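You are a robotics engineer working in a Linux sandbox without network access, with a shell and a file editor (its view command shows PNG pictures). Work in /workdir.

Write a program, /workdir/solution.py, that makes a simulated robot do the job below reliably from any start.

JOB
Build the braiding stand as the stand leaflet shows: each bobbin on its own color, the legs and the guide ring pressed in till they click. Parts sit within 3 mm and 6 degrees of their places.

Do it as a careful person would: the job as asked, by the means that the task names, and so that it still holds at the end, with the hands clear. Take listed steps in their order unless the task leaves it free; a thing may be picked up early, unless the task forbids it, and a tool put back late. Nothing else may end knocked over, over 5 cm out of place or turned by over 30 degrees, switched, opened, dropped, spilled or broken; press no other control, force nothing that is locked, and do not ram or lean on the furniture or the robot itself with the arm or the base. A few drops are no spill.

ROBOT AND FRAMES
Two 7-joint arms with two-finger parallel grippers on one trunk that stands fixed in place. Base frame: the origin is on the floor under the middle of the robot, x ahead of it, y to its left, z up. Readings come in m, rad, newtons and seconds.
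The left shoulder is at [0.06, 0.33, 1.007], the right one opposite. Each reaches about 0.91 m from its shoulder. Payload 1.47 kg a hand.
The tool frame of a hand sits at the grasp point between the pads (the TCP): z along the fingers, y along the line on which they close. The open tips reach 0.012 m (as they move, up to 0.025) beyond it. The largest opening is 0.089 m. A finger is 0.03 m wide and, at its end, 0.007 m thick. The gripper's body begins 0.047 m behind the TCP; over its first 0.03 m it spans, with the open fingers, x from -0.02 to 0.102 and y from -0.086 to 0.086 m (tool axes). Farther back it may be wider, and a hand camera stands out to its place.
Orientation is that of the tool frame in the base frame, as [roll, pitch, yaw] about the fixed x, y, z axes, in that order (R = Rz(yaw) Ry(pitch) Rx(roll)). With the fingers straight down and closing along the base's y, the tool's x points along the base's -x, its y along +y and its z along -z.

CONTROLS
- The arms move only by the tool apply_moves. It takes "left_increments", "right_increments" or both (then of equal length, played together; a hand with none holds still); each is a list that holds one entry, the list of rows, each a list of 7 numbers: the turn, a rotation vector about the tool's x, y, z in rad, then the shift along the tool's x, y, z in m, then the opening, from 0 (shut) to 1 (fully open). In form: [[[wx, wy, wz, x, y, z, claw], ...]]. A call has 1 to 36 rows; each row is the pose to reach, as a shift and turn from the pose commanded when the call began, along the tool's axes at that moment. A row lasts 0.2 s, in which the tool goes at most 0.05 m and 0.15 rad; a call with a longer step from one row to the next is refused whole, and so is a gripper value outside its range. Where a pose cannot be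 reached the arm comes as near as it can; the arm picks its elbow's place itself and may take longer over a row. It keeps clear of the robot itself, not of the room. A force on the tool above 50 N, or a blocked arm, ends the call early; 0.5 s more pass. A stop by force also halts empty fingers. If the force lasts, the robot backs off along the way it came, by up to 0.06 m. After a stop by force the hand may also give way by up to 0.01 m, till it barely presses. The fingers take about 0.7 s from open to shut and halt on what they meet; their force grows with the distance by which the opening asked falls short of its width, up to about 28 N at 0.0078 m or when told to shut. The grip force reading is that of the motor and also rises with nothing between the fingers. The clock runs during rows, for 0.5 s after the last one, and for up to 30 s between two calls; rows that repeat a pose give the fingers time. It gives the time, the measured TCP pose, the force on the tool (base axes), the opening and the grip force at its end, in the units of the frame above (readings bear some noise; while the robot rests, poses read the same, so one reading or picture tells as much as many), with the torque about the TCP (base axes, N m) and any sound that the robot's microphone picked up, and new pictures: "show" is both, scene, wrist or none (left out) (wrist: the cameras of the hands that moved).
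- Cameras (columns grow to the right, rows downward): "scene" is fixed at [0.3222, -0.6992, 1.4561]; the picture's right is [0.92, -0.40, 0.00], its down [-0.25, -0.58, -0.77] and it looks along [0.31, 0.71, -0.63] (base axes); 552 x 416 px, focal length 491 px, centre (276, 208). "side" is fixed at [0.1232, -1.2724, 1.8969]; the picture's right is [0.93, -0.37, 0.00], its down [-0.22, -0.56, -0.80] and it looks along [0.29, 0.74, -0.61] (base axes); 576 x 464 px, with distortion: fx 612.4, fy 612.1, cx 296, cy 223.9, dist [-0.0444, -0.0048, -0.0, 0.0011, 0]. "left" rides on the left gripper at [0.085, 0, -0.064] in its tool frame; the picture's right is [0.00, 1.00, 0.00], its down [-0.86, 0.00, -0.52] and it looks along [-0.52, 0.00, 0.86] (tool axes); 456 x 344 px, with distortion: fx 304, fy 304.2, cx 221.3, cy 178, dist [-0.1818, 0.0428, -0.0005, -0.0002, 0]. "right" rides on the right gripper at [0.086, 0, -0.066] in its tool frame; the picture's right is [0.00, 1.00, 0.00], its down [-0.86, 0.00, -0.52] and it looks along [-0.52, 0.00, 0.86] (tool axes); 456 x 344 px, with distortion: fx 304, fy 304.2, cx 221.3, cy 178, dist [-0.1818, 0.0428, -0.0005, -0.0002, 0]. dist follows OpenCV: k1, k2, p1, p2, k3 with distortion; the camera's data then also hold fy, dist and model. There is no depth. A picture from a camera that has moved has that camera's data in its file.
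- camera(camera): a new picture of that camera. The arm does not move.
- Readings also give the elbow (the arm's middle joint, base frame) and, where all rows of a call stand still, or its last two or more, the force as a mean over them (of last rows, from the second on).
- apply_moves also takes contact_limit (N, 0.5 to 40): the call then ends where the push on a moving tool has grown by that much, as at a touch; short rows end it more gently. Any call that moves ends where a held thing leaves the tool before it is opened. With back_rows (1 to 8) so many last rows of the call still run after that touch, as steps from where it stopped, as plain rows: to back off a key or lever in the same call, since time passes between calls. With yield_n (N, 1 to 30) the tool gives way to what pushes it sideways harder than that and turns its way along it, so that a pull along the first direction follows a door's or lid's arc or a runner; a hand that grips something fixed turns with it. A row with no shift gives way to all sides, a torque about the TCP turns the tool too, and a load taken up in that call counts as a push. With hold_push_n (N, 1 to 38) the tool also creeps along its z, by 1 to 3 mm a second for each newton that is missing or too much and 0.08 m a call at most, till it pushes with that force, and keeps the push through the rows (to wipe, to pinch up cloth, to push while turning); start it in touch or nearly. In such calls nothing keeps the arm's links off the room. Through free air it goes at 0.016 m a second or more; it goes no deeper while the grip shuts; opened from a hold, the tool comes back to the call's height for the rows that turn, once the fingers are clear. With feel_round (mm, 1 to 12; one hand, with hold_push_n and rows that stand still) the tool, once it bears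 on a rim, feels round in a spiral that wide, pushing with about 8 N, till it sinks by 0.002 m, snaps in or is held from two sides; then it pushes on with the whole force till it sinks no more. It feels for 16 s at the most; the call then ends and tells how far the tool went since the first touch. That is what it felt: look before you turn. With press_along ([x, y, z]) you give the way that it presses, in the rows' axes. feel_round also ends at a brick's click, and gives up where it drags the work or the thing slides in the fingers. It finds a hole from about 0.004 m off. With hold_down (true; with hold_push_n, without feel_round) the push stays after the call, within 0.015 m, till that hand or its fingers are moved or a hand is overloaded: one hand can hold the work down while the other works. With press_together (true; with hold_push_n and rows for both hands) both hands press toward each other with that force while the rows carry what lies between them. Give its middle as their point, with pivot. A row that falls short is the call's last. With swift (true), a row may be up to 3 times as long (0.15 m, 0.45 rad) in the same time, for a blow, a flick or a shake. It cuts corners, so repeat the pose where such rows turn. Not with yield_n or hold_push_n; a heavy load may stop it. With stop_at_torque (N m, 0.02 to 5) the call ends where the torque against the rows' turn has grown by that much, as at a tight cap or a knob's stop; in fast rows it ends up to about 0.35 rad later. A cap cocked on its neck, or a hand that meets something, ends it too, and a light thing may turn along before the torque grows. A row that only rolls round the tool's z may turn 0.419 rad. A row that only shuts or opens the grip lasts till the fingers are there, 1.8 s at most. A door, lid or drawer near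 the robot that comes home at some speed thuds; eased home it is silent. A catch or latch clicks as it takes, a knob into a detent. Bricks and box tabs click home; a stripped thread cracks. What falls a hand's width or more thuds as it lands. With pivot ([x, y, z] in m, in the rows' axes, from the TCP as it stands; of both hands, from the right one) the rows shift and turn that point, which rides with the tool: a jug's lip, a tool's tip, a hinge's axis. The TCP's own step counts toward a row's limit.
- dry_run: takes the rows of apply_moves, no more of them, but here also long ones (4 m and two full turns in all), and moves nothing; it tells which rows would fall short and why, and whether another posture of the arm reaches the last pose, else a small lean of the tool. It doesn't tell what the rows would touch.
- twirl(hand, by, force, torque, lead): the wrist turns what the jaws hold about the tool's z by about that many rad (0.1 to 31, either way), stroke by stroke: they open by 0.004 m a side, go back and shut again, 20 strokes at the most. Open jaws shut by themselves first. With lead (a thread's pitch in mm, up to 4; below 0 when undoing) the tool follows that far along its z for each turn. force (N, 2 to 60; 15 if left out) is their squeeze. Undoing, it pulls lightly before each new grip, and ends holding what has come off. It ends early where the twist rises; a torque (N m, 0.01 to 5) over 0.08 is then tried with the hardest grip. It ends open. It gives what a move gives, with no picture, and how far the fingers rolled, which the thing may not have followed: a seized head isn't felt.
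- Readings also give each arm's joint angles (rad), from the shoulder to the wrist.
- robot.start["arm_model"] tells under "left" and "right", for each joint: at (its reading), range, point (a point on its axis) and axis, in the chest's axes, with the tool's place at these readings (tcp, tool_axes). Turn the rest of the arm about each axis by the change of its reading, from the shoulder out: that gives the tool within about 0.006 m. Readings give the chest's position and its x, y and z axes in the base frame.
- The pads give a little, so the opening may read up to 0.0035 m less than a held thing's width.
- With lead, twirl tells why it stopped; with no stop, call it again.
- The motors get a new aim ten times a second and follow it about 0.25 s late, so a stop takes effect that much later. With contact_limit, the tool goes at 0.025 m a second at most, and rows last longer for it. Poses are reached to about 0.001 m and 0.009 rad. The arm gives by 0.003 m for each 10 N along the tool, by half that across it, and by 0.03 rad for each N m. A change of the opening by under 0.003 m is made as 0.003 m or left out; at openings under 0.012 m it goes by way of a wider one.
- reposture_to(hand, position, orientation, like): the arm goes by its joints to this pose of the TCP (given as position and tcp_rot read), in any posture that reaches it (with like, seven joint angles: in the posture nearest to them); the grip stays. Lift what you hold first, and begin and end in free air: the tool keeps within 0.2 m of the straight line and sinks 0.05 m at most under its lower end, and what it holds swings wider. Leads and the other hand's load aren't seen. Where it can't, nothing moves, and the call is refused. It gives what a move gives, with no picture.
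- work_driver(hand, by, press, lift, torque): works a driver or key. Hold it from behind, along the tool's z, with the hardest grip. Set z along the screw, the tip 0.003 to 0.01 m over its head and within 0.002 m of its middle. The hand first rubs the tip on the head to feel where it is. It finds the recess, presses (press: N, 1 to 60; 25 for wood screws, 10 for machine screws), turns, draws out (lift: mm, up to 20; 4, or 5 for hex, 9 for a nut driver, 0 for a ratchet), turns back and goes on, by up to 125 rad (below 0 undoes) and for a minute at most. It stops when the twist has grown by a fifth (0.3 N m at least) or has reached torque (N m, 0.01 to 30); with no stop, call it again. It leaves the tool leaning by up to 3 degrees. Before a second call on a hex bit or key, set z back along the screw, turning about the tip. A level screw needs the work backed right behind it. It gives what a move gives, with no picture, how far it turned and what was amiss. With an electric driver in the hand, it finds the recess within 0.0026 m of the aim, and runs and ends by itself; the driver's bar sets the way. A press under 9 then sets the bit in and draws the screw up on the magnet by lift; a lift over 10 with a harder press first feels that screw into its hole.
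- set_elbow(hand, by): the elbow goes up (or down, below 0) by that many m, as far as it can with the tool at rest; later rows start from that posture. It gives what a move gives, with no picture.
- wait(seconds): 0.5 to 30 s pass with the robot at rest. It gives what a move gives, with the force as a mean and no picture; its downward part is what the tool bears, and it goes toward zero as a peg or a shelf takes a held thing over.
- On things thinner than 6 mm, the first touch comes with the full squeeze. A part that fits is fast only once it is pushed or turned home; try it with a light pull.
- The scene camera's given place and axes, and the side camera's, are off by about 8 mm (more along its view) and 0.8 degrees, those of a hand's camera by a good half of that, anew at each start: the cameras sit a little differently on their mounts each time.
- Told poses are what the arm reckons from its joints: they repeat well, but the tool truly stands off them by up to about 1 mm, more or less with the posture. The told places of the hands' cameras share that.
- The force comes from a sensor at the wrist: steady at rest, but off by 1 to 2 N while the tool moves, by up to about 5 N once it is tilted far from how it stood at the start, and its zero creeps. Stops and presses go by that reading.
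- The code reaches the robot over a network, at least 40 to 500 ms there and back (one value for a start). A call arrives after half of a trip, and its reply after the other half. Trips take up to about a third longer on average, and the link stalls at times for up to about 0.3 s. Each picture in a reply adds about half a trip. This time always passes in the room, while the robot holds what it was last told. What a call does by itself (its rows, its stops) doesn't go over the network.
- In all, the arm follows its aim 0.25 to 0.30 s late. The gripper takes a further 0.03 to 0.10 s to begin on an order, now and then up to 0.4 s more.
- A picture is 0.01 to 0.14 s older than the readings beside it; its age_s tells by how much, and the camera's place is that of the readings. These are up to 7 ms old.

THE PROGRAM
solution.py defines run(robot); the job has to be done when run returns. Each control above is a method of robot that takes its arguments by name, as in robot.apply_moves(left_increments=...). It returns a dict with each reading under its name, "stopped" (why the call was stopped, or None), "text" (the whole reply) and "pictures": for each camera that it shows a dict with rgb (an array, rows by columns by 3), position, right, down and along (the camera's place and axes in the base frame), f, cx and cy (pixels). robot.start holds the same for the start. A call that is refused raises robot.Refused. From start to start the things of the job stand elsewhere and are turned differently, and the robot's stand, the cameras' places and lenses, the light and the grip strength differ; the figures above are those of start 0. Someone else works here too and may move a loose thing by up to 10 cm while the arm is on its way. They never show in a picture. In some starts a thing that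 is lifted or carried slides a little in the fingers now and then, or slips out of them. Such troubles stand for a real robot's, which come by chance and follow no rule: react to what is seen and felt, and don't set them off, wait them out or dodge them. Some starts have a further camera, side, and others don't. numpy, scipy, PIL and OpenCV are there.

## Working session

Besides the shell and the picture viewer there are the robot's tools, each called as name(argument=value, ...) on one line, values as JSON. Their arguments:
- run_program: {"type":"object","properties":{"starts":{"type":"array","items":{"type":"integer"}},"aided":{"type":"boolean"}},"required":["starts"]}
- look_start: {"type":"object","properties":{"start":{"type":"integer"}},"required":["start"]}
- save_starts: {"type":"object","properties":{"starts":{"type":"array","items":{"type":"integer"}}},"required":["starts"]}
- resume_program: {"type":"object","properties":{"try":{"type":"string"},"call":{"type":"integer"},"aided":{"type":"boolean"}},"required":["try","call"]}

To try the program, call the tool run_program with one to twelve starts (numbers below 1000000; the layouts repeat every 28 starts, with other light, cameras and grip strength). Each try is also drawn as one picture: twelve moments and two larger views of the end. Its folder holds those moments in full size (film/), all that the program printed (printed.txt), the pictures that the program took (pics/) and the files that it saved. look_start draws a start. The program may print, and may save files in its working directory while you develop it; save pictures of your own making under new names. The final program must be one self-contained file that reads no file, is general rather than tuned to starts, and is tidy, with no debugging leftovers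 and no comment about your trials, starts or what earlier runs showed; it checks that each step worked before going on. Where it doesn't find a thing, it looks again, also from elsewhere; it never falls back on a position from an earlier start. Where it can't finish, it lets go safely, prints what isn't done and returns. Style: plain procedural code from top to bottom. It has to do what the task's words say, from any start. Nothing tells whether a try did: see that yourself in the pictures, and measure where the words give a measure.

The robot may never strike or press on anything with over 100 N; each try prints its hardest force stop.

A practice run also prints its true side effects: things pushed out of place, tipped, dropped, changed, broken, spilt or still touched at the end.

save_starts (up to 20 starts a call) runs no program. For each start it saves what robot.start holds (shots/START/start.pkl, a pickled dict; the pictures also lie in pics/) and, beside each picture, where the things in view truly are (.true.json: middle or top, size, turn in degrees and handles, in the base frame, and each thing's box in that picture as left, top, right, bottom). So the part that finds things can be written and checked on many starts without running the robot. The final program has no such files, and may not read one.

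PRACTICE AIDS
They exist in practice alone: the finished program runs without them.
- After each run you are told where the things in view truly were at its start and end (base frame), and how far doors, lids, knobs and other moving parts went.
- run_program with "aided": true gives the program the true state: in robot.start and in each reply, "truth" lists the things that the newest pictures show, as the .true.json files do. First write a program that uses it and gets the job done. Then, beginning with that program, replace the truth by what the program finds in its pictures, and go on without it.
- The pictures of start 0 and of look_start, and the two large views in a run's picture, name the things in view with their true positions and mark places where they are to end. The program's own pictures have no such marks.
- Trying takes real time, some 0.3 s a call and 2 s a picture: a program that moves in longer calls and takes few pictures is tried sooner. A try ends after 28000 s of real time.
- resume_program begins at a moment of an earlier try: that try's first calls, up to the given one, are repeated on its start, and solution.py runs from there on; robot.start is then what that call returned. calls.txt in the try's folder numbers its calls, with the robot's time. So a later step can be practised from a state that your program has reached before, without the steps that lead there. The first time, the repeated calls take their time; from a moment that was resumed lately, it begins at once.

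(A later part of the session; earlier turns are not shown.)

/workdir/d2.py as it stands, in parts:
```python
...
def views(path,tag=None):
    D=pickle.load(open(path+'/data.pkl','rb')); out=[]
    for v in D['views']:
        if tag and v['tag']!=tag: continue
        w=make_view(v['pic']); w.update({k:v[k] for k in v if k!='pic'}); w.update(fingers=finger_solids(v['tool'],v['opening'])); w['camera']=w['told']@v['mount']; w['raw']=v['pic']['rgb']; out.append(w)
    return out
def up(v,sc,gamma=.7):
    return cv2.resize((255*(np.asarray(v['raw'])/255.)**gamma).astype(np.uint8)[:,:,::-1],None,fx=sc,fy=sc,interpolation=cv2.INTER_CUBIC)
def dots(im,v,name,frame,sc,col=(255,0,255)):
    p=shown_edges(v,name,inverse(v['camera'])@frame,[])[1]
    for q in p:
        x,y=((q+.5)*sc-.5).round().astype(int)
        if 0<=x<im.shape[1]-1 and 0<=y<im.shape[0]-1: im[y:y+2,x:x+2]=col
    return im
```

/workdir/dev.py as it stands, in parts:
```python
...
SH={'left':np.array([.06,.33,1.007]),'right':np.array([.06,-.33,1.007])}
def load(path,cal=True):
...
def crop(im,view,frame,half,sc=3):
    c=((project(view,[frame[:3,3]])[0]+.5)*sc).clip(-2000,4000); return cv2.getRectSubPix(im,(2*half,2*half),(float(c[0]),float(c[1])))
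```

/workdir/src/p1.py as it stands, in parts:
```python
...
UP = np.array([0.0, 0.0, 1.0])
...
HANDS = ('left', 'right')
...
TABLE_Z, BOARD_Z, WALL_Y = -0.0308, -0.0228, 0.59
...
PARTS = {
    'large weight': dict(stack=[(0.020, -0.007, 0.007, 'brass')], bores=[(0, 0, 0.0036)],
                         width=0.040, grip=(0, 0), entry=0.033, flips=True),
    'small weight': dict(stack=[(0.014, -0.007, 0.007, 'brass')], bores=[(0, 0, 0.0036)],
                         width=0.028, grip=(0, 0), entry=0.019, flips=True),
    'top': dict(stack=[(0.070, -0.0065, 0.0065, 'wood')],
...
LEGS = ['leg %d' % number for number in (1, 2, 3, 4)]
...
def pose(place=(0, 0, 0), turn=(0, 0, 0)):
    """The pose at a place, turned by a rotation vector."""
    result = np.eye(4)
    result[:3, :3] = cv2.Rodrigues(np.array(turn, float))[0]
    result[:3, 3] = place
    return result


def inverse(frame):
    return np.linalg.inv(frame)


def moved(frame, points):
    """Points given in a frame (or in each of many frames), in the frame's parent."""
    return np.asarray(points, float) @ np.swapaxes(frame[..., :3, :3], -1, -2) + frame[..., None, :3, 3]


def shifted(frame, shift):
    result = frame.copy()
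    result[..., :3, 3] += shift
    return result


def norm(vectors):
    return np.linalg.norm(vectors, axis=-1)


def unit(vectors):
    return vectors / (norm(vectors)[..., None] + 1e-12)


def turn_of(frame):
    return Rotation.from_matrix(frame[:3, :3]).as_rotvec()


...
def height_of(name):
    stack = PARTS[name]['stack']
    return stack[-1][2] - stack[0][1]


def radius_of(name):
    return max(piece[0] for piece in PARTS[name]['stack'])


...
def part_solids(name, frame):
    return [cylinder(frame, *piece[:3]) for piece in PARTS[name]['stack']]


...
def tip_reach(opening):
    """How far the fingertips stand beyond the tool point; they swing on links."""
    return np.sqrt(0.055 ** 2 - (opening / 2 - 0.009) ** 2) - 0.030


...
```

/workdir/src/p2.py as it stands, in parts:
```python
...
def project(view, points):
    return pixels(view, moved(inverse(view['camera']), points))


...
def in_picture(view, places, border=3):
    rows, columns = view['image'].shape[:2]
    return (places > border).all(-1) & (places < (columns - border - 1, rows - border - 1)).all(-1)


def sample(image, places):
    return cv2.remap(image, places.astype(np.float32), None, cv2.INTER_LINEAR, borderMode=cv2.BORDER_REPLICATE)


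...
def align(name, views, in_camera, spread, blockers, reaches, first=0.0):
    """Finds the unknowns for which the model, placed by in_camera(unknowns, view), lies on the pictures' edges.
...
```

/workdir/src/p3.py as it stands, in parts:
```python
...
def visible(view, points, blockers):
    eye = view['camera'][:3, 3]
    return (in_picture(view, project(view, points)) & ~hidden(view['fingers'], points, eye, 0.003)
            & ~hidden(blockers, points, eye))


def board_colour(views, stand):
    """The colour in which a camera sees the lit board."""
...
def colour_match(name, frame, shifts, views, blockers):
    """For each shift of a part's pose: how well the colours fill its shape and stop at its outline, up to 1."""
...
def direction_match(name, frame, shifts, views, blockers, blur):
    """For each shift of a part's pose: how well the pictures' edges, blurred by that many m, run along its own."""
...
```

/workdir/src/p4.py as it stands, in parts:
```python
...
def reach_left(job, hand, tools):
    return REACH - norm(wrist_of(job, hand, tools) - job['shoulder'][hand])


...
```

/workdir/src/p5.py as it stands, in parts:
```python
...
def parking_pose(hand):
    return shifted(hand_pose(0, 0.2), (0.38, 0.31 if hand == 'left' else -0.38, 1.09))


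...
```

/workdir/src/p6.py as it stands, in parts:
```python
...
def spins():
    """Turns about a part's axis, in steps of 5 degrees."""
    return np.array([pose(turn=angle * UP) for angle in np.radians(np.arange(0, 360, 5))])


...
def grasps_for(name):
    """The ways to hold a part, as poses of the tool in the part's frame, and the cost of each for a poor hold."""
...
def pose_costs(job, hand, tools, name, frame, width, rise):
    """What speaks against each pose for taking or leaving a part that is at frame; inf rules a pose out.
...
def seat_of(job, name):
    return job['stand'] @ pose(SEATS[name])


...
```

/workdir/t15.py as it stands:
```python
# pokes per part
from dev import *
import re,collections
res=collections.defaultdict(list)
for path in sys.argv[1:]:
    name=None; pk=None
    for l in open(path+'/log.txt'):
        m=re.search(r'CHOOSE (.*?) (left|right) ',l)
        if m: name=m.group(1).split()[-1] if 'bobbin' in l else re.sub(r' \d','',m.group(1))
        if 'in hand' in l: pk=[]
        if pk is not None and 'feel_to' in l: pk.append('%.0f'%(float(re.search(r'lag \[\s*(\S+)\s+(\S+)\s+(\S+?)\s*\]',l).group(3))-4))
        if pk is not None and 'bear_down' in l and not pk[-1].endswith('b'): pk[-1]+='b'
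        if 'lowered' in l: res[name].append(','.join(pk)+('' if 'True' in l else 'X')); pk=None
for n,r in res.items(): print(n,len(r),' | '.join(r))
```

```bash
cd /workdir && c(){ sed 's/  */ /g; s/truth //; s/the commanded pose is now the measured one//' | cut -c1-${1:-175}; }; echo 250; grep -A200 -m1 "CHOOSE ring" runs/021_start250/log.txt | grep -v "judge\|align\|plan" | head -50 | c 150; echo 249; grep -B3 -m2 "SETBACK" runs/021_start249/log.txt | c 200; python t15.py runs/021_*
```

```text
250
 564.0 CHOOSE ring right seat 1.4s
 571.5 search 0.64 (array([0.7, 0.2, 0.3]), 15.1)
 571.5 look [ 0.4224 -0.2452 0.7555] 15.1 guide ring err [ 0.4 -0.2 0.5] tilt 15 3.7s
 582.4 feel_to r [ 0.412 -0.2475 0.7788] lag [-0.6 -0.4 0.1] F [-0.3 0.3 0.2] op 0.0676 
 584.0 set_fingers r [ 0.4123 -0.2468 0.7794] lag [-0.1 0.4 0.7] F [-0.3 0.1 0.7] op 0.0541 
 591.4 in hand 0.52 [-0.3 -0.7 -0.1 -6.3 -3.9] alt 0.52 [-0.3 -0.7 -0. -6.4 -4.3] guide ring err [ 1.1 -0.9 -1.4] tilt 1
 596.6 feel_to r [0.6395 0.0166 0.9331] lag [ 0.2 -0.2 12.8] F [-0.4 0. 0.7] op 0.0541 touch 
 597.7 bear_down r [0.6396 0.0167 0.9331] lag [0.1 0.1 3.3] F [-1. -0.4 4.1] op 0.0541 
 598.7 bear_down r [0.6396 0.0167 0.9331] lag [0.3 0.3 5.5] F [-1.7 -1. 6.7] op 0.0541 
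 599.5 bear_down r [0.6396 0.0167 0.933 ] lag [ 0.1 0.1 -0.1] F [-0.5 0. 0.8] op 0.0541 
 607.2 feel_round r [0.6411 0.0181 0.9247] lag [ 1.6 1.5 -8.4] F [-1.1 0.4 7.4] op 0.0541 stopped in row 2 (right hand): it sank and bears again, or i
 608.3 feel_round r [0.6405 0.0189 0.9295] lag [-0.2 0.6 0.4] F [-0.3 0. -0.1] op 0.0541 
 608.3 lowered True [1.3 1.9 5.2]
 618.0 feel_to r [0.6492 0.0189 0.9396] lag [-0. 0.5 0.3] F [-0.4 -0.1 0.2] op 0.0377 
 619.3 feel_to r [0.6498 0.0191 0.9353] lag [0.6 0.2 7.7] F [-0.8 -0.2 1.3] op 0.038 touch 
 620.4 bear_down r [0.6499 0.0191 0.9353] lag [0.2 0. 3.5] F [-0.2 0.3 4.7] op 0.038 
 621.4 bear_down r [0.6502 0.0194 0.9352] lag [0.5 0.2 6.9] F [-2.2 -1.1 8.5] op 0.038 
 622.5 bear_down r [0.65 0.0192 0.9351] lag [ 1.1 0.5 10.3] F [ 0.2 0.1 11. ] op 0.0385 
 623.5 bear_down r [0.6503 0.0194 0.9349] lag [ 1.4 0.7 13.6] F [-2. -1.7 15.7] op 0.0387 
 624.6 bear_down r [0.6499 0.0196 0.9348] lag [ 1.8 1.6 17. ] F [-0.7 0. 18.2] op 0.0387 
 626.3 bear_down r [0.6504 0.0183 0.9331] lag [ 2.5 0.6 18.8] F [-1.2 -2.2 20.8] op 0.0403 snap 
 627.5 bear_down r [0.6499 0.0185 0.9344] lag [ 0.1 -0.6 1.3] F [ 0.1 -0.7 3. ] op 0.0341 
 629.4 move r [0.6446 0.0153 0.9907] lag [-0.1 -0.5 -8.3] F [-0.2 -0.2 -0.1] op 0.038 stopped in row 2 (right hand): the held thing left the tool;  [0
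 629.4 SETBACK stopped in row 2 (right hand): the held thing left the tool; 
 693.1 STOCK 1s [0.6403 0.0177 0.7714] [0.6404 0.0135 0.7712] {'ring': ([0.641, 0.018, 0.898], 0.1)}
 701.8 feel_to l [0.648 0.0134 0.9404] lag [-0.8 0.7 0.5] F [0.5 0. 0.5] op 0.038 
 703.2 feel_to l [0.6486 0.0133 0.9342] lag [ 0.6 -0.1 5.8] F [0.1 0. 0.9] op 0.038 touch 
 704.3 bear_down l [0.6487 0.0132 0.9342] lag [ 0.2 -0.1 3.5] F [-0.8 0.4 3.8] op 0.038 
 705.3 bear_down l [0.6486 0.0133 0.9342] lag [ 0.6 -0.2 7. ] F [-0.9 0.5 7.8] op 0.038 
 706.4 bear_down l [0.6487 0.0132 0.9341] lag [ 1.1 -0.4 10.4] F [-1.9 1.1 11.3] op 0.0385 
 707.4 bear_down l [0.6487 0.0132 0.934 ] lag [ 1.9 -0.8 13.8] F [-1.8 1. 15.6] op 0.0387 
 708.5 bear_down l [0.6487 0.0131 0.9339] lag [ 2.7 -1.3 17.2] F [-0.8 0.4 18.6] op 0.0387 
 710.1 bear_down l [0.6491 0.0145 0.9342] lag [ 3.5 -0.2 21. ] F [ 0.2 2.1 22.8] op 0.0348 
 711.7 bear_down l [0.6493 0.0142 0.9341] lag [ 4.2 -0.3 24.4] F [-1.4 2.8 27.7] op 0.0351 
 712.7 bear_down l [0.6492 0.0141 0.934 ] lag [ 5.1 -0.6 27.8] F [-0.5 2.3 30.7] op 0.0356 
 713.8 bear_down l [0.6491 0.0138 0.9342] lag [ 5.7 -1. 31.5] F [ 0. 2.6 33.4] op 0.0356 
 715.0 bear_down l [0.6494 0.0141 0.9341] lag [ 6.5 -1.1 34.9] F [ 0.2 2.2 37.5] op 0.0359 
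 716.0 bear_down l [0.6494 0.0141 0.934 ] lag [ 7.2 -1.2 38. ] F [-1. 3.4 41.1] op 0.0364 
 718.1 bear_down l [0.6497 0.0137 0.9343] lag [ 8.5 -2.1 40.2] F [-1.9 1.3 5.5] op 0.0341 stopped in row 2 (left hand): the arm was blocked;  
 719.0 bear_down l [0.6495 0.0138 0.9344] lag [0.9 0.5 0.1] F [1.9 0.4 2.7] op 0.0341 
 721.0 move l [0.6445 0.0156 0.995 ] lag [ 0.2 0.2 -4.7] F [ 0.5 -0.4 0.1] op 0.038 stopped in row 2 (left hand): the held thing left the tool;  [0.48
 721.0 SETBACK stopped in row 2 (left hand): the held thing left the tool; 
 783.8 STOCK 1s [0.6402 0.0176 0.7715] [0.6406 0.0134 0.7712] {'ring': ([0.642, 0.013, 0.898], 0.2)}
 791.6 feel_to r [0.6491 0.0185 0.9401] lag [-0. 0.2 0.3] F [-1.1 0. -0.1] op 0.038 
 792.9 feel_to r [0.6493 0.0185 0.934 ] lag [ 0.2 -0. 5.9] F [-1.2 -0.2 0.8] op 0.038 touch 
 794.0 bear_down r [0.6494 0.0186 0.9339] lag [0.1 0.2 3.4] F [-2.3 -0.8 4.7] op 0.0385 
 795.0 bear_down r [0.6495 0.0185 0.9339] lag [0.7 0.4 6.9] F [-3.5 -1.7 8.4] op 0.0385 
 796.0 bear_down r [0.6493 0.0184 0.9339] lag [ 1.3 0.8 10.4] F [-1.8 -1.1 11.1] op 0.0387 
 797.7 bear_down r [0.6507 0.0164 0.9342] lag [ 2.9 -1. 14.2] F [-2.2 -2.5 16.2] op 0.0333 
 800.2 bear_down r [0.6503 0.0177 0.9328] lag [ 3.8 -0.4 16.3] F [ 0.3 -2.6 18.2] op 0.0416 
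249
 220.5 plan left 0.66 pick tilt 10 [-0.1 0.5 0.3] place tilt 10 [ 0. 1. -0.] grasp [-0. 0. 20.2] 1.2s
 231.4 feel_to l [0.6604 0.3794 0.7866] lag [ 0.7 0.4 -0.4] F [0.2 0.7 0.7] op 0.0441 
 232.9 set_fingers l [0.6603 0.3794 0.7867] lag [ 0.4 0.3 -0.2] F [0.2 0.8 0.6] op 0.0 
 232.9 SETBACK the fingers stand at 0.0 mm
--
 728.9 plan right none
 728.9 plan left none
 728.9 plan right none
 728.9 SETBACK no grasp was found
large weight 9 -1 | -1 | -0 | -1 | 21b | -1 | 29b | 30 | 30
small weight 8 -0 | 15b | 0 | 14b | -1 | -1 | -1 | 16
bobbin 32 -1 | 25 | -1 | -0 | -1 | -1 | -1 | -2 | -1 | -1 | -0 | -1 | -1 | 19 | 20 | -1 | -1 | -1 | -1 | -1 | 18 | 20 | -2 | 0 | -1 | -2 | 0 | -1 | -1 | 18b | -1 | -1
leg 28 2b | 2b | 2b | 3b | 1b | 2b | 2b | 2b | 1b | 16,16,16,16,16,16X | 16,16,16,16,16,16X | -5b | 2b | 2b | 1b | 1b | 14,15,2b | 1b | 13,1b | 0b | 1b | 1b | 2b | 1b | 1b | 2b | 12,0b | 1b
top 5 -0 | -1 | -3 | -0 | -0
ring 4 2 | 1 | 8b | 9b
```

```bash
cd /workdir && cat d2.py mont.py; cat > t17.py <<'EOF'
from dev import *
from d2 import *
ims=[]
for s,pl,t0 in ((241,(0.606,-0.13,0.758),625),(242,(0.686,-0.031,0.785),193),(244,(0.671,-0.069,0.79),462),(251,(0.663,0.162,0.775),385)):
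    V=[v for v in views('runs/021_start%d'%s,'survey') if v['time']>t0][:14]
    V=[v for v in V if in_picture(v,project(v,[pl]),40)[0]]; V.sort(key=lambda v:norm(v['camera'][:3,3]-pl))
    row=[]
    for v in V[:4]:
        im=cv2.resize(v['image'].clip(0,255).astype(np.uint8)[:,:,::-1],None,fx=2,fy=2,interpolation=cv2.INTER_CUBIC)
        row.append(crop(im,v,pose(pl),150,2))
    ims.append(np.hstack(row+[row[0]*0]*(4-len(row))))
cv2.imwrite('v/a.png',np.vstack(ims))
EOF
python t17.py
```

```text
from dev import *
import dev
def views(path,tag=None):
    D=pickle.load(open(path+'/data.pkl','rb')); out=[]
    for v in D['views']:
        if tag and v['tag']!=tag: continue
        w=make_view(v['pic']); w.update({k:v[k] for k in v if k!='pic'}); w.update(fingers=finger_solids(v['tool'],v['opening'])); w['camera']=w['told']@v['mount']; w['raw']=v['pic']['rgb']; out.append(w)
    return out
def up(v,sc,gamma=.7):
    return cv2.resize((255*(np.asarray(v['raw'])/255.)**gamma).astype(np.uint8)[:,:,::-1],None,fx=sc,fy=sc,interpolation=cv2.INTER_CUBIC)
def dots(im,v,name,frame,sc,col=(255,0,255)):
    p=shown_edges(v,name,inverse(v['camera'])@frame,[])[1]
    for q in p:
        x,y=((q+.5)*sc-.5).round().astype(int)
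        if 0<=x<im.shape[1]-1 and 0<=y<im.shape[0]-1: im[y:y+2,x:x+2]=col
    return im
import cv2,numpy as np,pickle,sys
def mont(ims,out,cols=3,sc=1.0):
    ims=[cv2.resize(i,None,fx=sc,fy=sc,interpolation=cv2.INTER_CUBIC) if sc!=1 else i for i in ims]
    h=max(i.shape[0] for i in ims); w=max(i.shape[1] for i in ims)
    ims=[cv2.copyMakeBorder(i,0,h-i.shape[0],0,w-i.shape[1],0) for i in ims]
    while len(ims)%cols: ims.append(ims[0]*0)
    cv2.imwrite(out,np.vstack([np.hstack(ims[k:k+cols]) for k in range(0,len(ims),cols)]))
if __name__=='__main__':
    P=pickle.load(open(sys.argv[1],'rb'))
    mont([P[t]['rgb'][:,:,::-1] for t in sys.argv[5:]],sys.argv[2],int(sys.argv[3]),float(sys.argv[4]))
```

View /workdir/v/a.png

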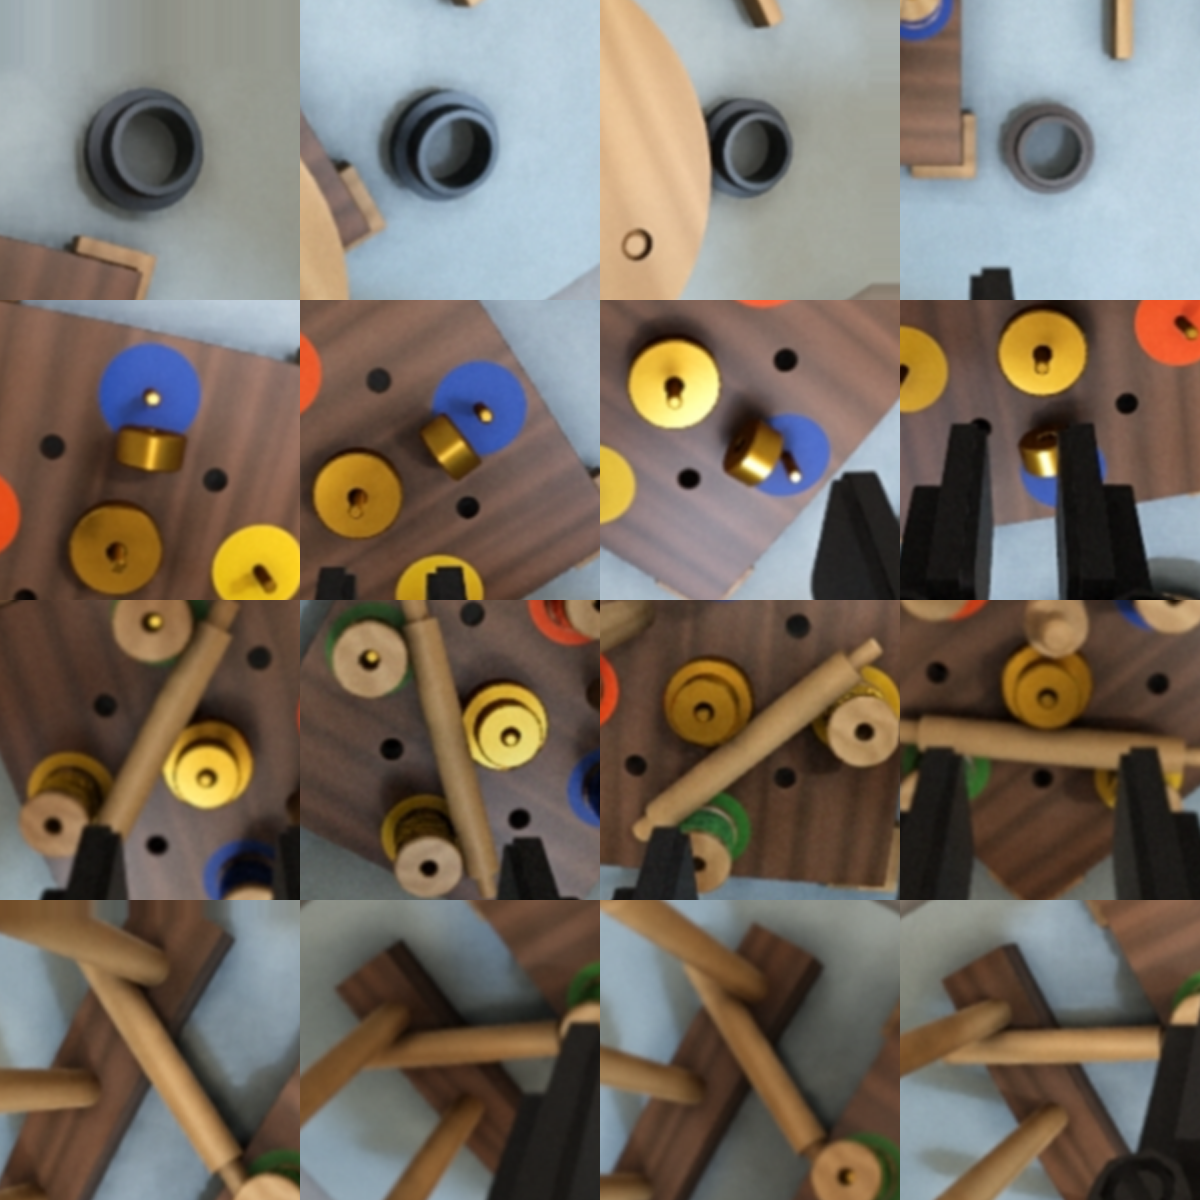

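```bash
cd /workdir && cat >> d2.py <<'EOF'
def state(path,t=1e9,n=14):
    """the job as it stood at the last survey that ended before t"""
    V=[v for v in views(path,'survey') if v['time']<t][-n:]; v=V[-1]
    job=dict(shoulder=SH,stand=v['stand'],parts=dict(v['parts']),done=v['done'],failed=[],held=None,views=V,aim={h:parking_pose(h) for h in HANDS},searches=0,hand=v['hand'],board={})
    for h in HANDS:
        W=[w for w in V if w['hand']==h]
        job['board'][h]=dict(colour=board_colour(W,W[-1]['stand']),height=job['stand'][2,3]+BOARD_Z)
        for w in W: w['board']=job['board'][h]; w['camera']=job['stand']@inverse(w['stand'])@w['camera']
    return job
EOF
cat > t12.py <<'EOF'
from dev import *
from d2 import *
for s in (249,):
    job=state('runs/021_start%d'%s); print(job['stand'][:3,3],job['parts']['top'][:3,3],np.degrees(turn_of(job['parts']['top'])))
    g,c=grasps_for('top'); tools=spins()[:,None]@g
    for h in HANDS:
        a=pose_costs(job,h,job['parts']['top']@tools,'top',job['parts']['top'],.054,.03); t=seat_of(job,'top'); b=pose_costs(job,h,t@tools,'top',t,.054,.0245)
        print(h,'pick',np.isfinite(a).sum(0),a.min(),'place',np.isfinite(b).sum(0),b.min(), reach_left(job,h,shifted(t@tools,.0245*UP)).max(0))
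        print(np.flatnonzero(np.isfinite(a).any(1))%18,np.flatnonzero(np.isfinite(b).any(1))%18)
EOF
python t12.py; grep -h -B1 "CHOOSE top" runs/02[01]*/log.txt | grep -v "^--" | grep plan | cut -c8-110; grep -A12 -m1 "CHOOSE leg 2" runs/021_start244/log.txt | sed 's/  */ /g' | cut -c1-170
```

```text
[0.69  0.064 0.771] [ 0.71  -0.161  0.77 ] [ 0.22   0.232 89.937]
left pick [0 0 0 0 0 0 0 0 0 0 0 0] inf place [32 32 33 33 33 33 32 32 32 33 33 33] 0.06127259918919343 [0.049 0.05  0.05  0.051 0.052 0.053 0.049 0.05  0.05  0.051 0.052 0.053]
[] [ 0  1  2  3  4  5  6  7  8  9 10 11 12 13 14 15 16 17  0  1  2  3  4  5  6  7  8  1  2  3  4  5  6  7  8  9 10 11 12 13 14 15 16 17  0  1  2  3  4  5  6  7  8  9 10 11
 12 13 14 15 16 17]
right pick [53 53 53 54 55 55 53 53 53 54 55 55] 0.016389954862282397 place [0 0 0 0 0 0 0 0 0 0 0 0] inf [-0.007 -0.007 -0.006 -0.005 -0.004 -0.004 -0.007 -0.007 -0.006 -0.005 -0.004 -0.004]
[ 0  1  2  3  4  5  6  7  8  9 10 11 12 13 14 15 16 17  7  8  9 10 11 12 13 14 15 16 17  0  1  2  3  4  5  6  7  8  9 10 11 12 13 14 15 16 17  0  1  2  3  4  5  6  7  8
  9 10 11 12 13 14 15 16 17] []
  plan right 1.14 pick tilt 0 [0.  1.1 1.2] place tilt 0 [-0.   0.7 -0.7] grasp [  0.  -43.3  19. ] 0.1
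  plan right none
  plan right 0.55 pick tilt 0 [-0.   1.   0.1] place tilt 0 [ 0.   1.2 -1.2] grasp [ 0.  43.3 10. ] 0.1
  plan right 0.60 pick tilt 0 [-0.   0.9  0.2] place tilt 0 [-0.   1.2 -1.1] grasp [-0.  43.3 10. ] 0.1
  plan right 0.50 pick tilt 0 [0.  0.8 0.1] place tilt 0 [0.  1.1 0.5] grasp [  0.  -43.3  10. ] 0.1s
  plan right 0.74 pick tilt 0 [-0.  1. -0.] place tilt 0 [ 0.   1.3 -1.3] grasp [-0.  43.3 10. ] 0.1s
  plan right 0.61 pick tilt 0 [-0.   0.9  0.2] place tilt 0 [ 0.   1.2 -1.1] grasp [ 0.  43.3 10. ] 0.1
  plan right 0.78 pick tilt 0 [ 0.  1. -0.] place tilt 0 [-0.   1.3 -1.3] grasp [-0.  43.3 10. ] 0.1s
  plan right 1.01 pick tilt 0 [-0.   1.   0.5] place tilt 0 [0.  0.6 0.2] grasp [ -0.  -43.3  19. ] 0.1
  plan right none
  plan right 0.61 pick tilt 0 [-0.   0.9  0.2] place tilt 0 [ 0.   1.2 -1.1] grasp [ 0.  43.3 10. ] 0.1
  plan right 0.53 pick tilt 0 [-0.   0.9  0.3] place tilt 0 [-0.   1.2 -1. ] grasp [-0.  43.3 10. ] 0.1
  plan right 0.53 pick tilt 0 [0.  0.9 0.3] place tilt 0 [ 0.   1.2 -1. ] grasp [ 0.  43.3 10. ] 0.1s
 383.7 CHOOSE leg 2 right seat 2.5s
 383.7 plan right 0.55 pick tilt 10 [-0. 0.9 0.1] place tilt 10 [ 0. 1. -0.] grasp [-6.6 -0. 57.9] 1.1s
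 393.8 judge look_again leg 2 0.75 [0.9 0.7 0.6]
 393.8 look [0.6212 0.0849 0.8209] 0.1 truth stand leg err [ 1.2 -0.1 -2.1] tilt 0 0.1s
 393.8 plan right 0.55 pick tilt 10 [-0. 0.9 0. ] place tilt 10 [ 0. 1. -0.] grasp [-6.6 -0. 57.9] 1.2s
 401.5 feel_to r [0.6179 0.0837 0.8793] lag [-0.4 0.8 0.2] F [ 0.2 -0.7 -0.2] op 0.0297 
 403.7 set_fingers r [0.618 0.0838 0.8796] lag [-0.2 0.7 0.5] F [ 0.2 -0.6 0.2] op 0.0157 
 411.5 align fit base [ 0.4 -0.1 0.4 0. 0. 2.5] [0.9]
 411.5 in hand 0.54 [-0.4 0.7 0.1 -2.5 -1.4] alt 0.68 [ 1.6 0.7 -2.5 -8.6 -85.1] TAKEN truth stand leg err [-1. -1.4 0.5] tilt 1
 416.2 feel_to r [ 0.7222 -0.0523 0.8981] lag [ 0.8 -0.9 20.4] F [ 0.4 -0.6 0.3] op 0.0157 touch 
 418.9 feel_to r [ 0.7203 -0.0509 0.898 ] lag [-0.5 0. 20.3] F [ 0.3 -0.4 0.6] op 0.0157 touch 
 421.5 feel_to r [ 0.722 -0.0526 0.8979] lag [ 0.6 -0.2 20.2] F [ 0.5 -0.5 0.5] op 0.0157 touch 
 424.1 feel_to r [ 0.7222 -0.0502 0.8979] lag [ 0.1 0.3 20.2] F [ 0.4 -0.3 0.3] op 0.0157 touch 
```

```bash
cd /workdir && cat > t12.py <<'EOF'
from dev import *
from d2 import *
V=[v for v in views('runs/021_start244','look_in_hand') if v['held'][0]=='leg 2']
ims=[]
for k in (0,1,2):
    v=V[k]; im=up(v,2)
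    fr=v['tool']@V[0]['held'][1]; dots(im,v,'leg 2',fr,2,(0,255,0))
    if k<2: dots(im,v,'leg 2',v['tool']@V[k+1]['held'][1],2)
    ims.append(im[180:688,280:620])
cv2.imwrite('v/a.png',np.hstack(ims))
EOF
python t12.py
```

```text
(no output)
```

View /workdir/v/a.png

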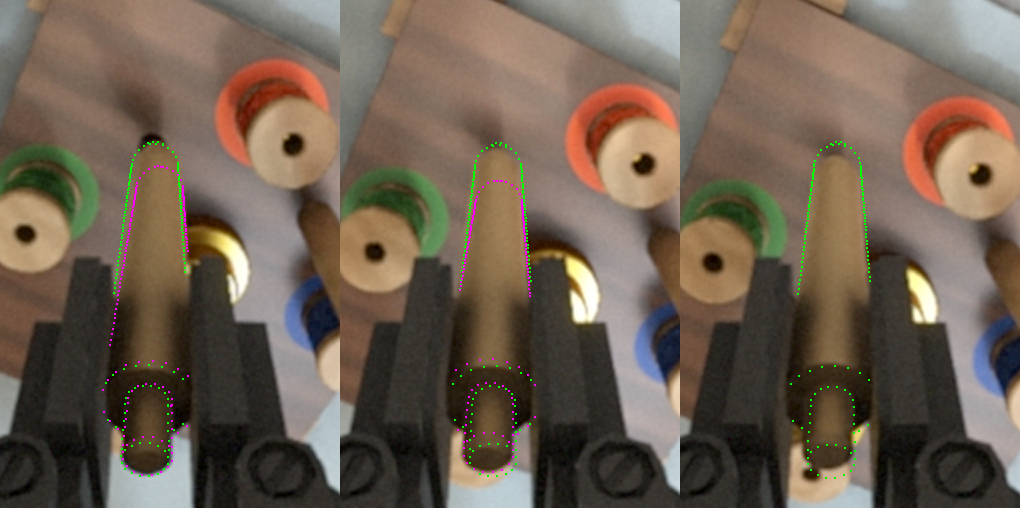

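```bash
cd /workdir && cat > t12.py <<'EOF'
from dev import *
from d2 import *
Z=np.arange(-0.068,0.07,0.004); R=[]
for p in sorted(glob.glob('runs/02[01]*'))[:12]:
  for v in views(p,'look_again')+views(p,'survey')[:14]:
    for n in LEGS:
        if n in v['done'] or n not in v['parts'] or not v['truth']: continue
        T=[t for t in v['truth'] if t['name']=='stand leg' and norm(v['parts'][n][:3,3]-t['centre'])<.01]
        if not T: continue
        f=v['parts'][n]; eye=v['camera'][:3,3]; d=eye-f[:3,3]
        if norm(d)>.3 or norm(d[:2])<.08: continue
        side=unit(np.cross(UP,d)); r=[]
        bl=[s for m,g in v['parts'].items() if m!=n for s in part_solids(m,g)]
        for z in Z:
            c=f[:3,3]+z*UP; s=np.arange(-.012,.012,.0001); P=c+s[:,None]*side
            if not visible(v,P[[0,120,-1]],bl).all(): r.append(np.nan); continue
            col=sample(v['image'],project(v,P)[None])[0]; l=np.log(col+10); w=l[:,0]-l[:,2]; g=np.gradient(gaussian_filter(w,3))
            a,b=g[:110].argmax(),130+g[130:].argmin()
            r.append((s[b]-s[a])/2 if min(g[a],-g[b])>0.012 else np.nan)
        R.append(r)
R=np.array(R)*1000
import warnings; warnings.simplefilter('ignore')
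print(len(R)); print(' '.join('%d:%.1f(%d)'%(round(z*1000),m,c) for z,m,c in zip(Z,np.nanmedian(R,0),np.isfinite(R).sum(0))))
EOF
python t12.py
```

```text
283
-68:4.9(11) -64:5.8(14) -60:6.8(21) -56:7.4(24) -52:7.3(24) -48:7.3(19) -44:7.3(22) -40:7.4(20) -36:7.4(18) -32:7.3(15) -28:7.4(17) -24:7.3(19) -20:7.3(17) -16:7.3(19) -12:7.1(15) -8:7.1(17) -4:7.1(18) 0:7.3(23) 4:7.3(27) 8:7.3(25) 12:7.3(23) 16:7.3(21) 20:7.2(21) 24:7.2(17) 28:7.2(14) 32:7.3(15) 36:7.2(13) 40:7.3(13) 44:7.4(10) 48:7.3(5) 52:7.3(5) 56:5.5(10) 60:6.6(9) 64:6.5(8) 68:3.8(7)
```

```bash
cd /workdir && cat > t18.py <<'EOF'
# in-hand scoring test
from dev import *
from d2 import *
import collections
def hyps(name,view,grasp,rs,r0):
    tool=view['tool']; pinch=pose((0,0,tip_reach(PARTS[name]['width'])-0.008)); size=np.array([radius_of(name),radius_of(name),height_of(name)/2])
    slid=lambda c: pinch@pose(c[:3],c[3:6])@inverse(pinch)@grasp
    ic=lambda c,view: inverse(view['camera'])@tool@slid(c)@np.diag([*(1+(c[[6,6,7]]+(r0,r0,0))/size),1])
    out=[]
    for slide,swing in itertools.product(0.003*np.array([0,-1,1,2,3]),0.04*np.array([0,1,2.5,5,8,-1,-2.5,-5,-8])):
        spread=(0.0015+0.01*abs(swing),0.0007,0.0007+min(abs(slide),.002),.004,0.015+min(abs(swing),.06),.004,rs,0.0003)
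        base=np.array([0,0,slide,0,swing,0,0,0])
        c,(sh,)=align(name,[view],lambda c,v:ic(c+base,v),spread,[],(5,3,2,2)); c=c+base
        f=tool@slid(c); here=name,f,np.zeros((1,3)),[view],[]
        out.append((sh,direction_match(*here,0)[0],colour_match(*here)[0],c,f))
    return out
R=[]
for p in sorted(glob.glob('runs/02[01]*'))[int(sys.argv[1])::2]:
    prev=None
    for v in views(p,'look_in_hand'):
        n=v['held'][0]
        if n not in LEGS or not v['truth']: continue
        first=prev is None or prev[0]!=n
        if first: prev=(n,v['held'][1])
        T=min(v['truth'],key=lambda t:norm((v['tool']@prev[1])[:3,3]-t['centre']))
        R.append((p,n,first,T,[hyps(n,v,prev[1],*s) for s in ((.0003,0),(.0005,-.0003))]))
pickle.dump(R,open('ih%s.pkl'%sys.argv[1],'wb'))
EOF
python t18.py 0 & python t18.py 1; wait; cat > t12.py <<'EOF'
from dev import *
R=pickle.load(open('ih0.pkl','rb'))+pickle.load(open('ih1.pkl','rb')); print(len(R))
tip=lambda f: moved(f,[(0,0,-.071)])[0]
for k in (0,1):
  for w in ((1,0,0),(1,1,0),(1,1,1),(1,0,1),(0,1,1),(1,1,3)):
    bad=[];later=[]
    for p,n,first,T,H in R:
        H=H[k]; sc=np.array([np.dot(w,h[:3])/sum(w) for h in H]); b=H[sc.argmax()]
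        if first:
            if norm(tip(b[4])-tip(H[0][4]))>.0025: bad.append(round(sc.max()-sc[0],2))
        else: later.append('%.1f/%d-%d(%.2f)'%(1000*norm(b[4][:3,3]-T['centre']),np.degrees(np.arccos(b[4][2,2])),T['tilt'],sc.max()-sc[0]))
    print(k,w,len(bad),sorted(bad)[-4:],later)
EOF
python t12.py
```

```text
52
0 (1, 0, 0) 12 [np.float64(0.03), np.float64(0.06), np.float64(0.1), np.float64(0.13)] ['2.6/1-4(0.06)', '4.1/1-5(0.13)']
0 (1, 1, 0) 8 [np.float64(0.03), np.float64(0.06), np.float64(0.08), np.float64(0.11)] ['2.6/1-4(0.02)', '4.1/1-5(0.11)']
0 (1, 1, 1) 4 [np.float64(0.01), np.float64(0.03), np.float64(0.03), np.float64(0.09)] ['1.8/3-4(0.00)', '3.1/4-5(0.07)']
0 (1, 0, 1) 6 [np.float64(0.01), np.float64(0.04), np.float64(0.05), np.float64(0.08)] ['1.8/3-4(0.01)', '1.3/6-5(0.07)']
0 (0, 1, 1) 6 [np.float64(0.03), np.float64(0.04), np.float64(0.04), np.float64(0.09)] ['3.0/4-4(0.00)', '1.3/6-5(0.09)']
0 (1, 1, 3) 5 [np.float64(0.02), np.float64(0.04), np.float64(0.08), np.float64(0.08)] ['3.0/4-4(0.00)', '1.3/6-5(0.09)']
1 (1, 0, 0) 14 [np.float64(0.04), np.float64(0.06), np.float64(0.07), np.float64(0.11)] ['2.5/1-4(0.06)', '4.1/1-5(0.14)']
1 (1, 1, 0) 9 [np.float64(0.03), np.float64(0.04), np.float64(0.07), np.float64(0.11)] ['2.5/1-4(0.02)', '4.1/1-5(0.12)']
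1 (1, 1, 1) 6 [np.float64(0.01), np.float64(0.03), np.float64(0.04), np.float64(0.09)] ['3.0/4-4(0.00)', '1.4/6-5(0.07)']
1 (1, 0, 1) 6 [np.float64(0.01), np.float64(0.02), np.float64(0.04), np.float64(0.08)] ['1.8/3-4(0.01)', '1.4/6-5(0.07)']
1 (0, 1, 1) 7 [np.float64(0.01), np.float64(0.04), np.float64(0.04), np.float64(0.09)] ['3.0/4-4(0.00)', '1.4/6-5(0.09)']
1 (1, 1, 3) 7 [np.float64(0.02), np.float64(0.04), np.float64(0.05), np.float64(0.08)] ['1.8/3-4(0.00)', '1.4/6-5(0.09)']
```

```bash
cd /workdir && sed -i 's/if n not in LEGS or not/if n in LEGS+["top"] or not/; s/for s in ((.0003,0),(.0005,-.0003))/for s in ((.0003,0),)/' t18.py && (python t18.py 0 & python t18.py 1; wait); sed -i 's/for k in (0,1):/for k in (0,):/; s/tip=lambda f: moved(f,\[(0,0,-.071)\])\[0\]/tip=lambda f: moved(f,[(0,0,-.012)])[0]/; s/bad.append(round(sc.max()-sc\[0\],2))/bad.append("%.2f%s"%(sc.max()-sc[0],n[:2]))/; s/sorted(bad)\[-4:\]/sorted(bad)[-7:]/; s/len(bad),/len(bad),"min nominal %.2f"%min(np.dot(w,r[4][0][0][:3])\/sum(w) for r in R),/' t12.py && python t12.py
```

```text
109
0 (1, 0, 0) 20 min nominal 0.33 ['0.16gr', '0.16la', '0.18la', '0.19sm', '0.21bl', '0.21la', '0.22re'] ['8.1/12-24(0.17)', '0.9/1-1(0.00)', '0.8/0-0(0.00)', '1.5/0-1(0.00)', '6.2/0-11(0.21)', '2.4/0-8(0.19)', '1.1/0-1(0.00)']
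0 (1, 1, 0) 24 min nominal 0.32 ['0.16sm', '0.17gr', '0.17sm', '0.18re', '0.19la', '0.24sm', '0.25sm'] ['6.0/16-24(0.19)', '1.0/0-1(0.01)', '1.6/0-0(0.00)', '1.5/0-1(0.01)', '6.2/0-11(0.14)', '2.4/0-8(0.11)', '1.1/0-1(0.00)']
0 (1, 1, 1) 25 min nominal 0.39 ['0.13la', '0.13sm', '0.14re', '0.14sm', '0.15gr', '0.18sm', '0.20sm'] ['6.0/16-24(0.07)', '1.0/0-1(0.00)', '1.6/0-0(0.00)', '1.3/0-1(0.01)', '4.8/0-11(0.07)', '2.4/0-8(0.02)', '1.1/0-1(0.00)']
0 (1, 0, 1) 21 min nominal 0.37 ['0.10sm', '0.12bl', '0.12gr', '0.12la', '0.12sm', '0.13bl', '0.15re'] ['9.5/4-24(0.01)', '0.6/4-1(0.03)', '1.6/0-0(0.00)', '1.1/5-1(0.02)', '4.8/0-11(0.08)', '2.4/0-8(0.02)', '2.3/6-1(0.01)']
0 (0, 1, 1) 26 min nominal 0.29 ['0.12sm', '0.15gr', '0.15la', '0.15sm', '0.16sm', '0.18sm', '0.26sm'] ['3.2/24-24(0.06)', '0.6/4-1(0.01)', '1.6/0-0(0.00)', '1.3/0-1(0.01)', '4.8/0-11(0.01)', '0.6/9-8(0.00)', '2.3/6-1(0.02)']
0 (1, 1, 3) 28 min nominal 0.35 ['0.11sm', '0.12bl', '0.13gr', '0.13sm', '0.14sm', '0.15sm', '0.19sm'] ['1.8/22-24(0.02)', '0.6/4-1(0.07)', '1.6/0-0(0.00)', '1.1/5-1(0.05)', '4.8/0-11(0.03)', '0.6/9-8(0.00)', '2.3/6-1(0.07)']
```

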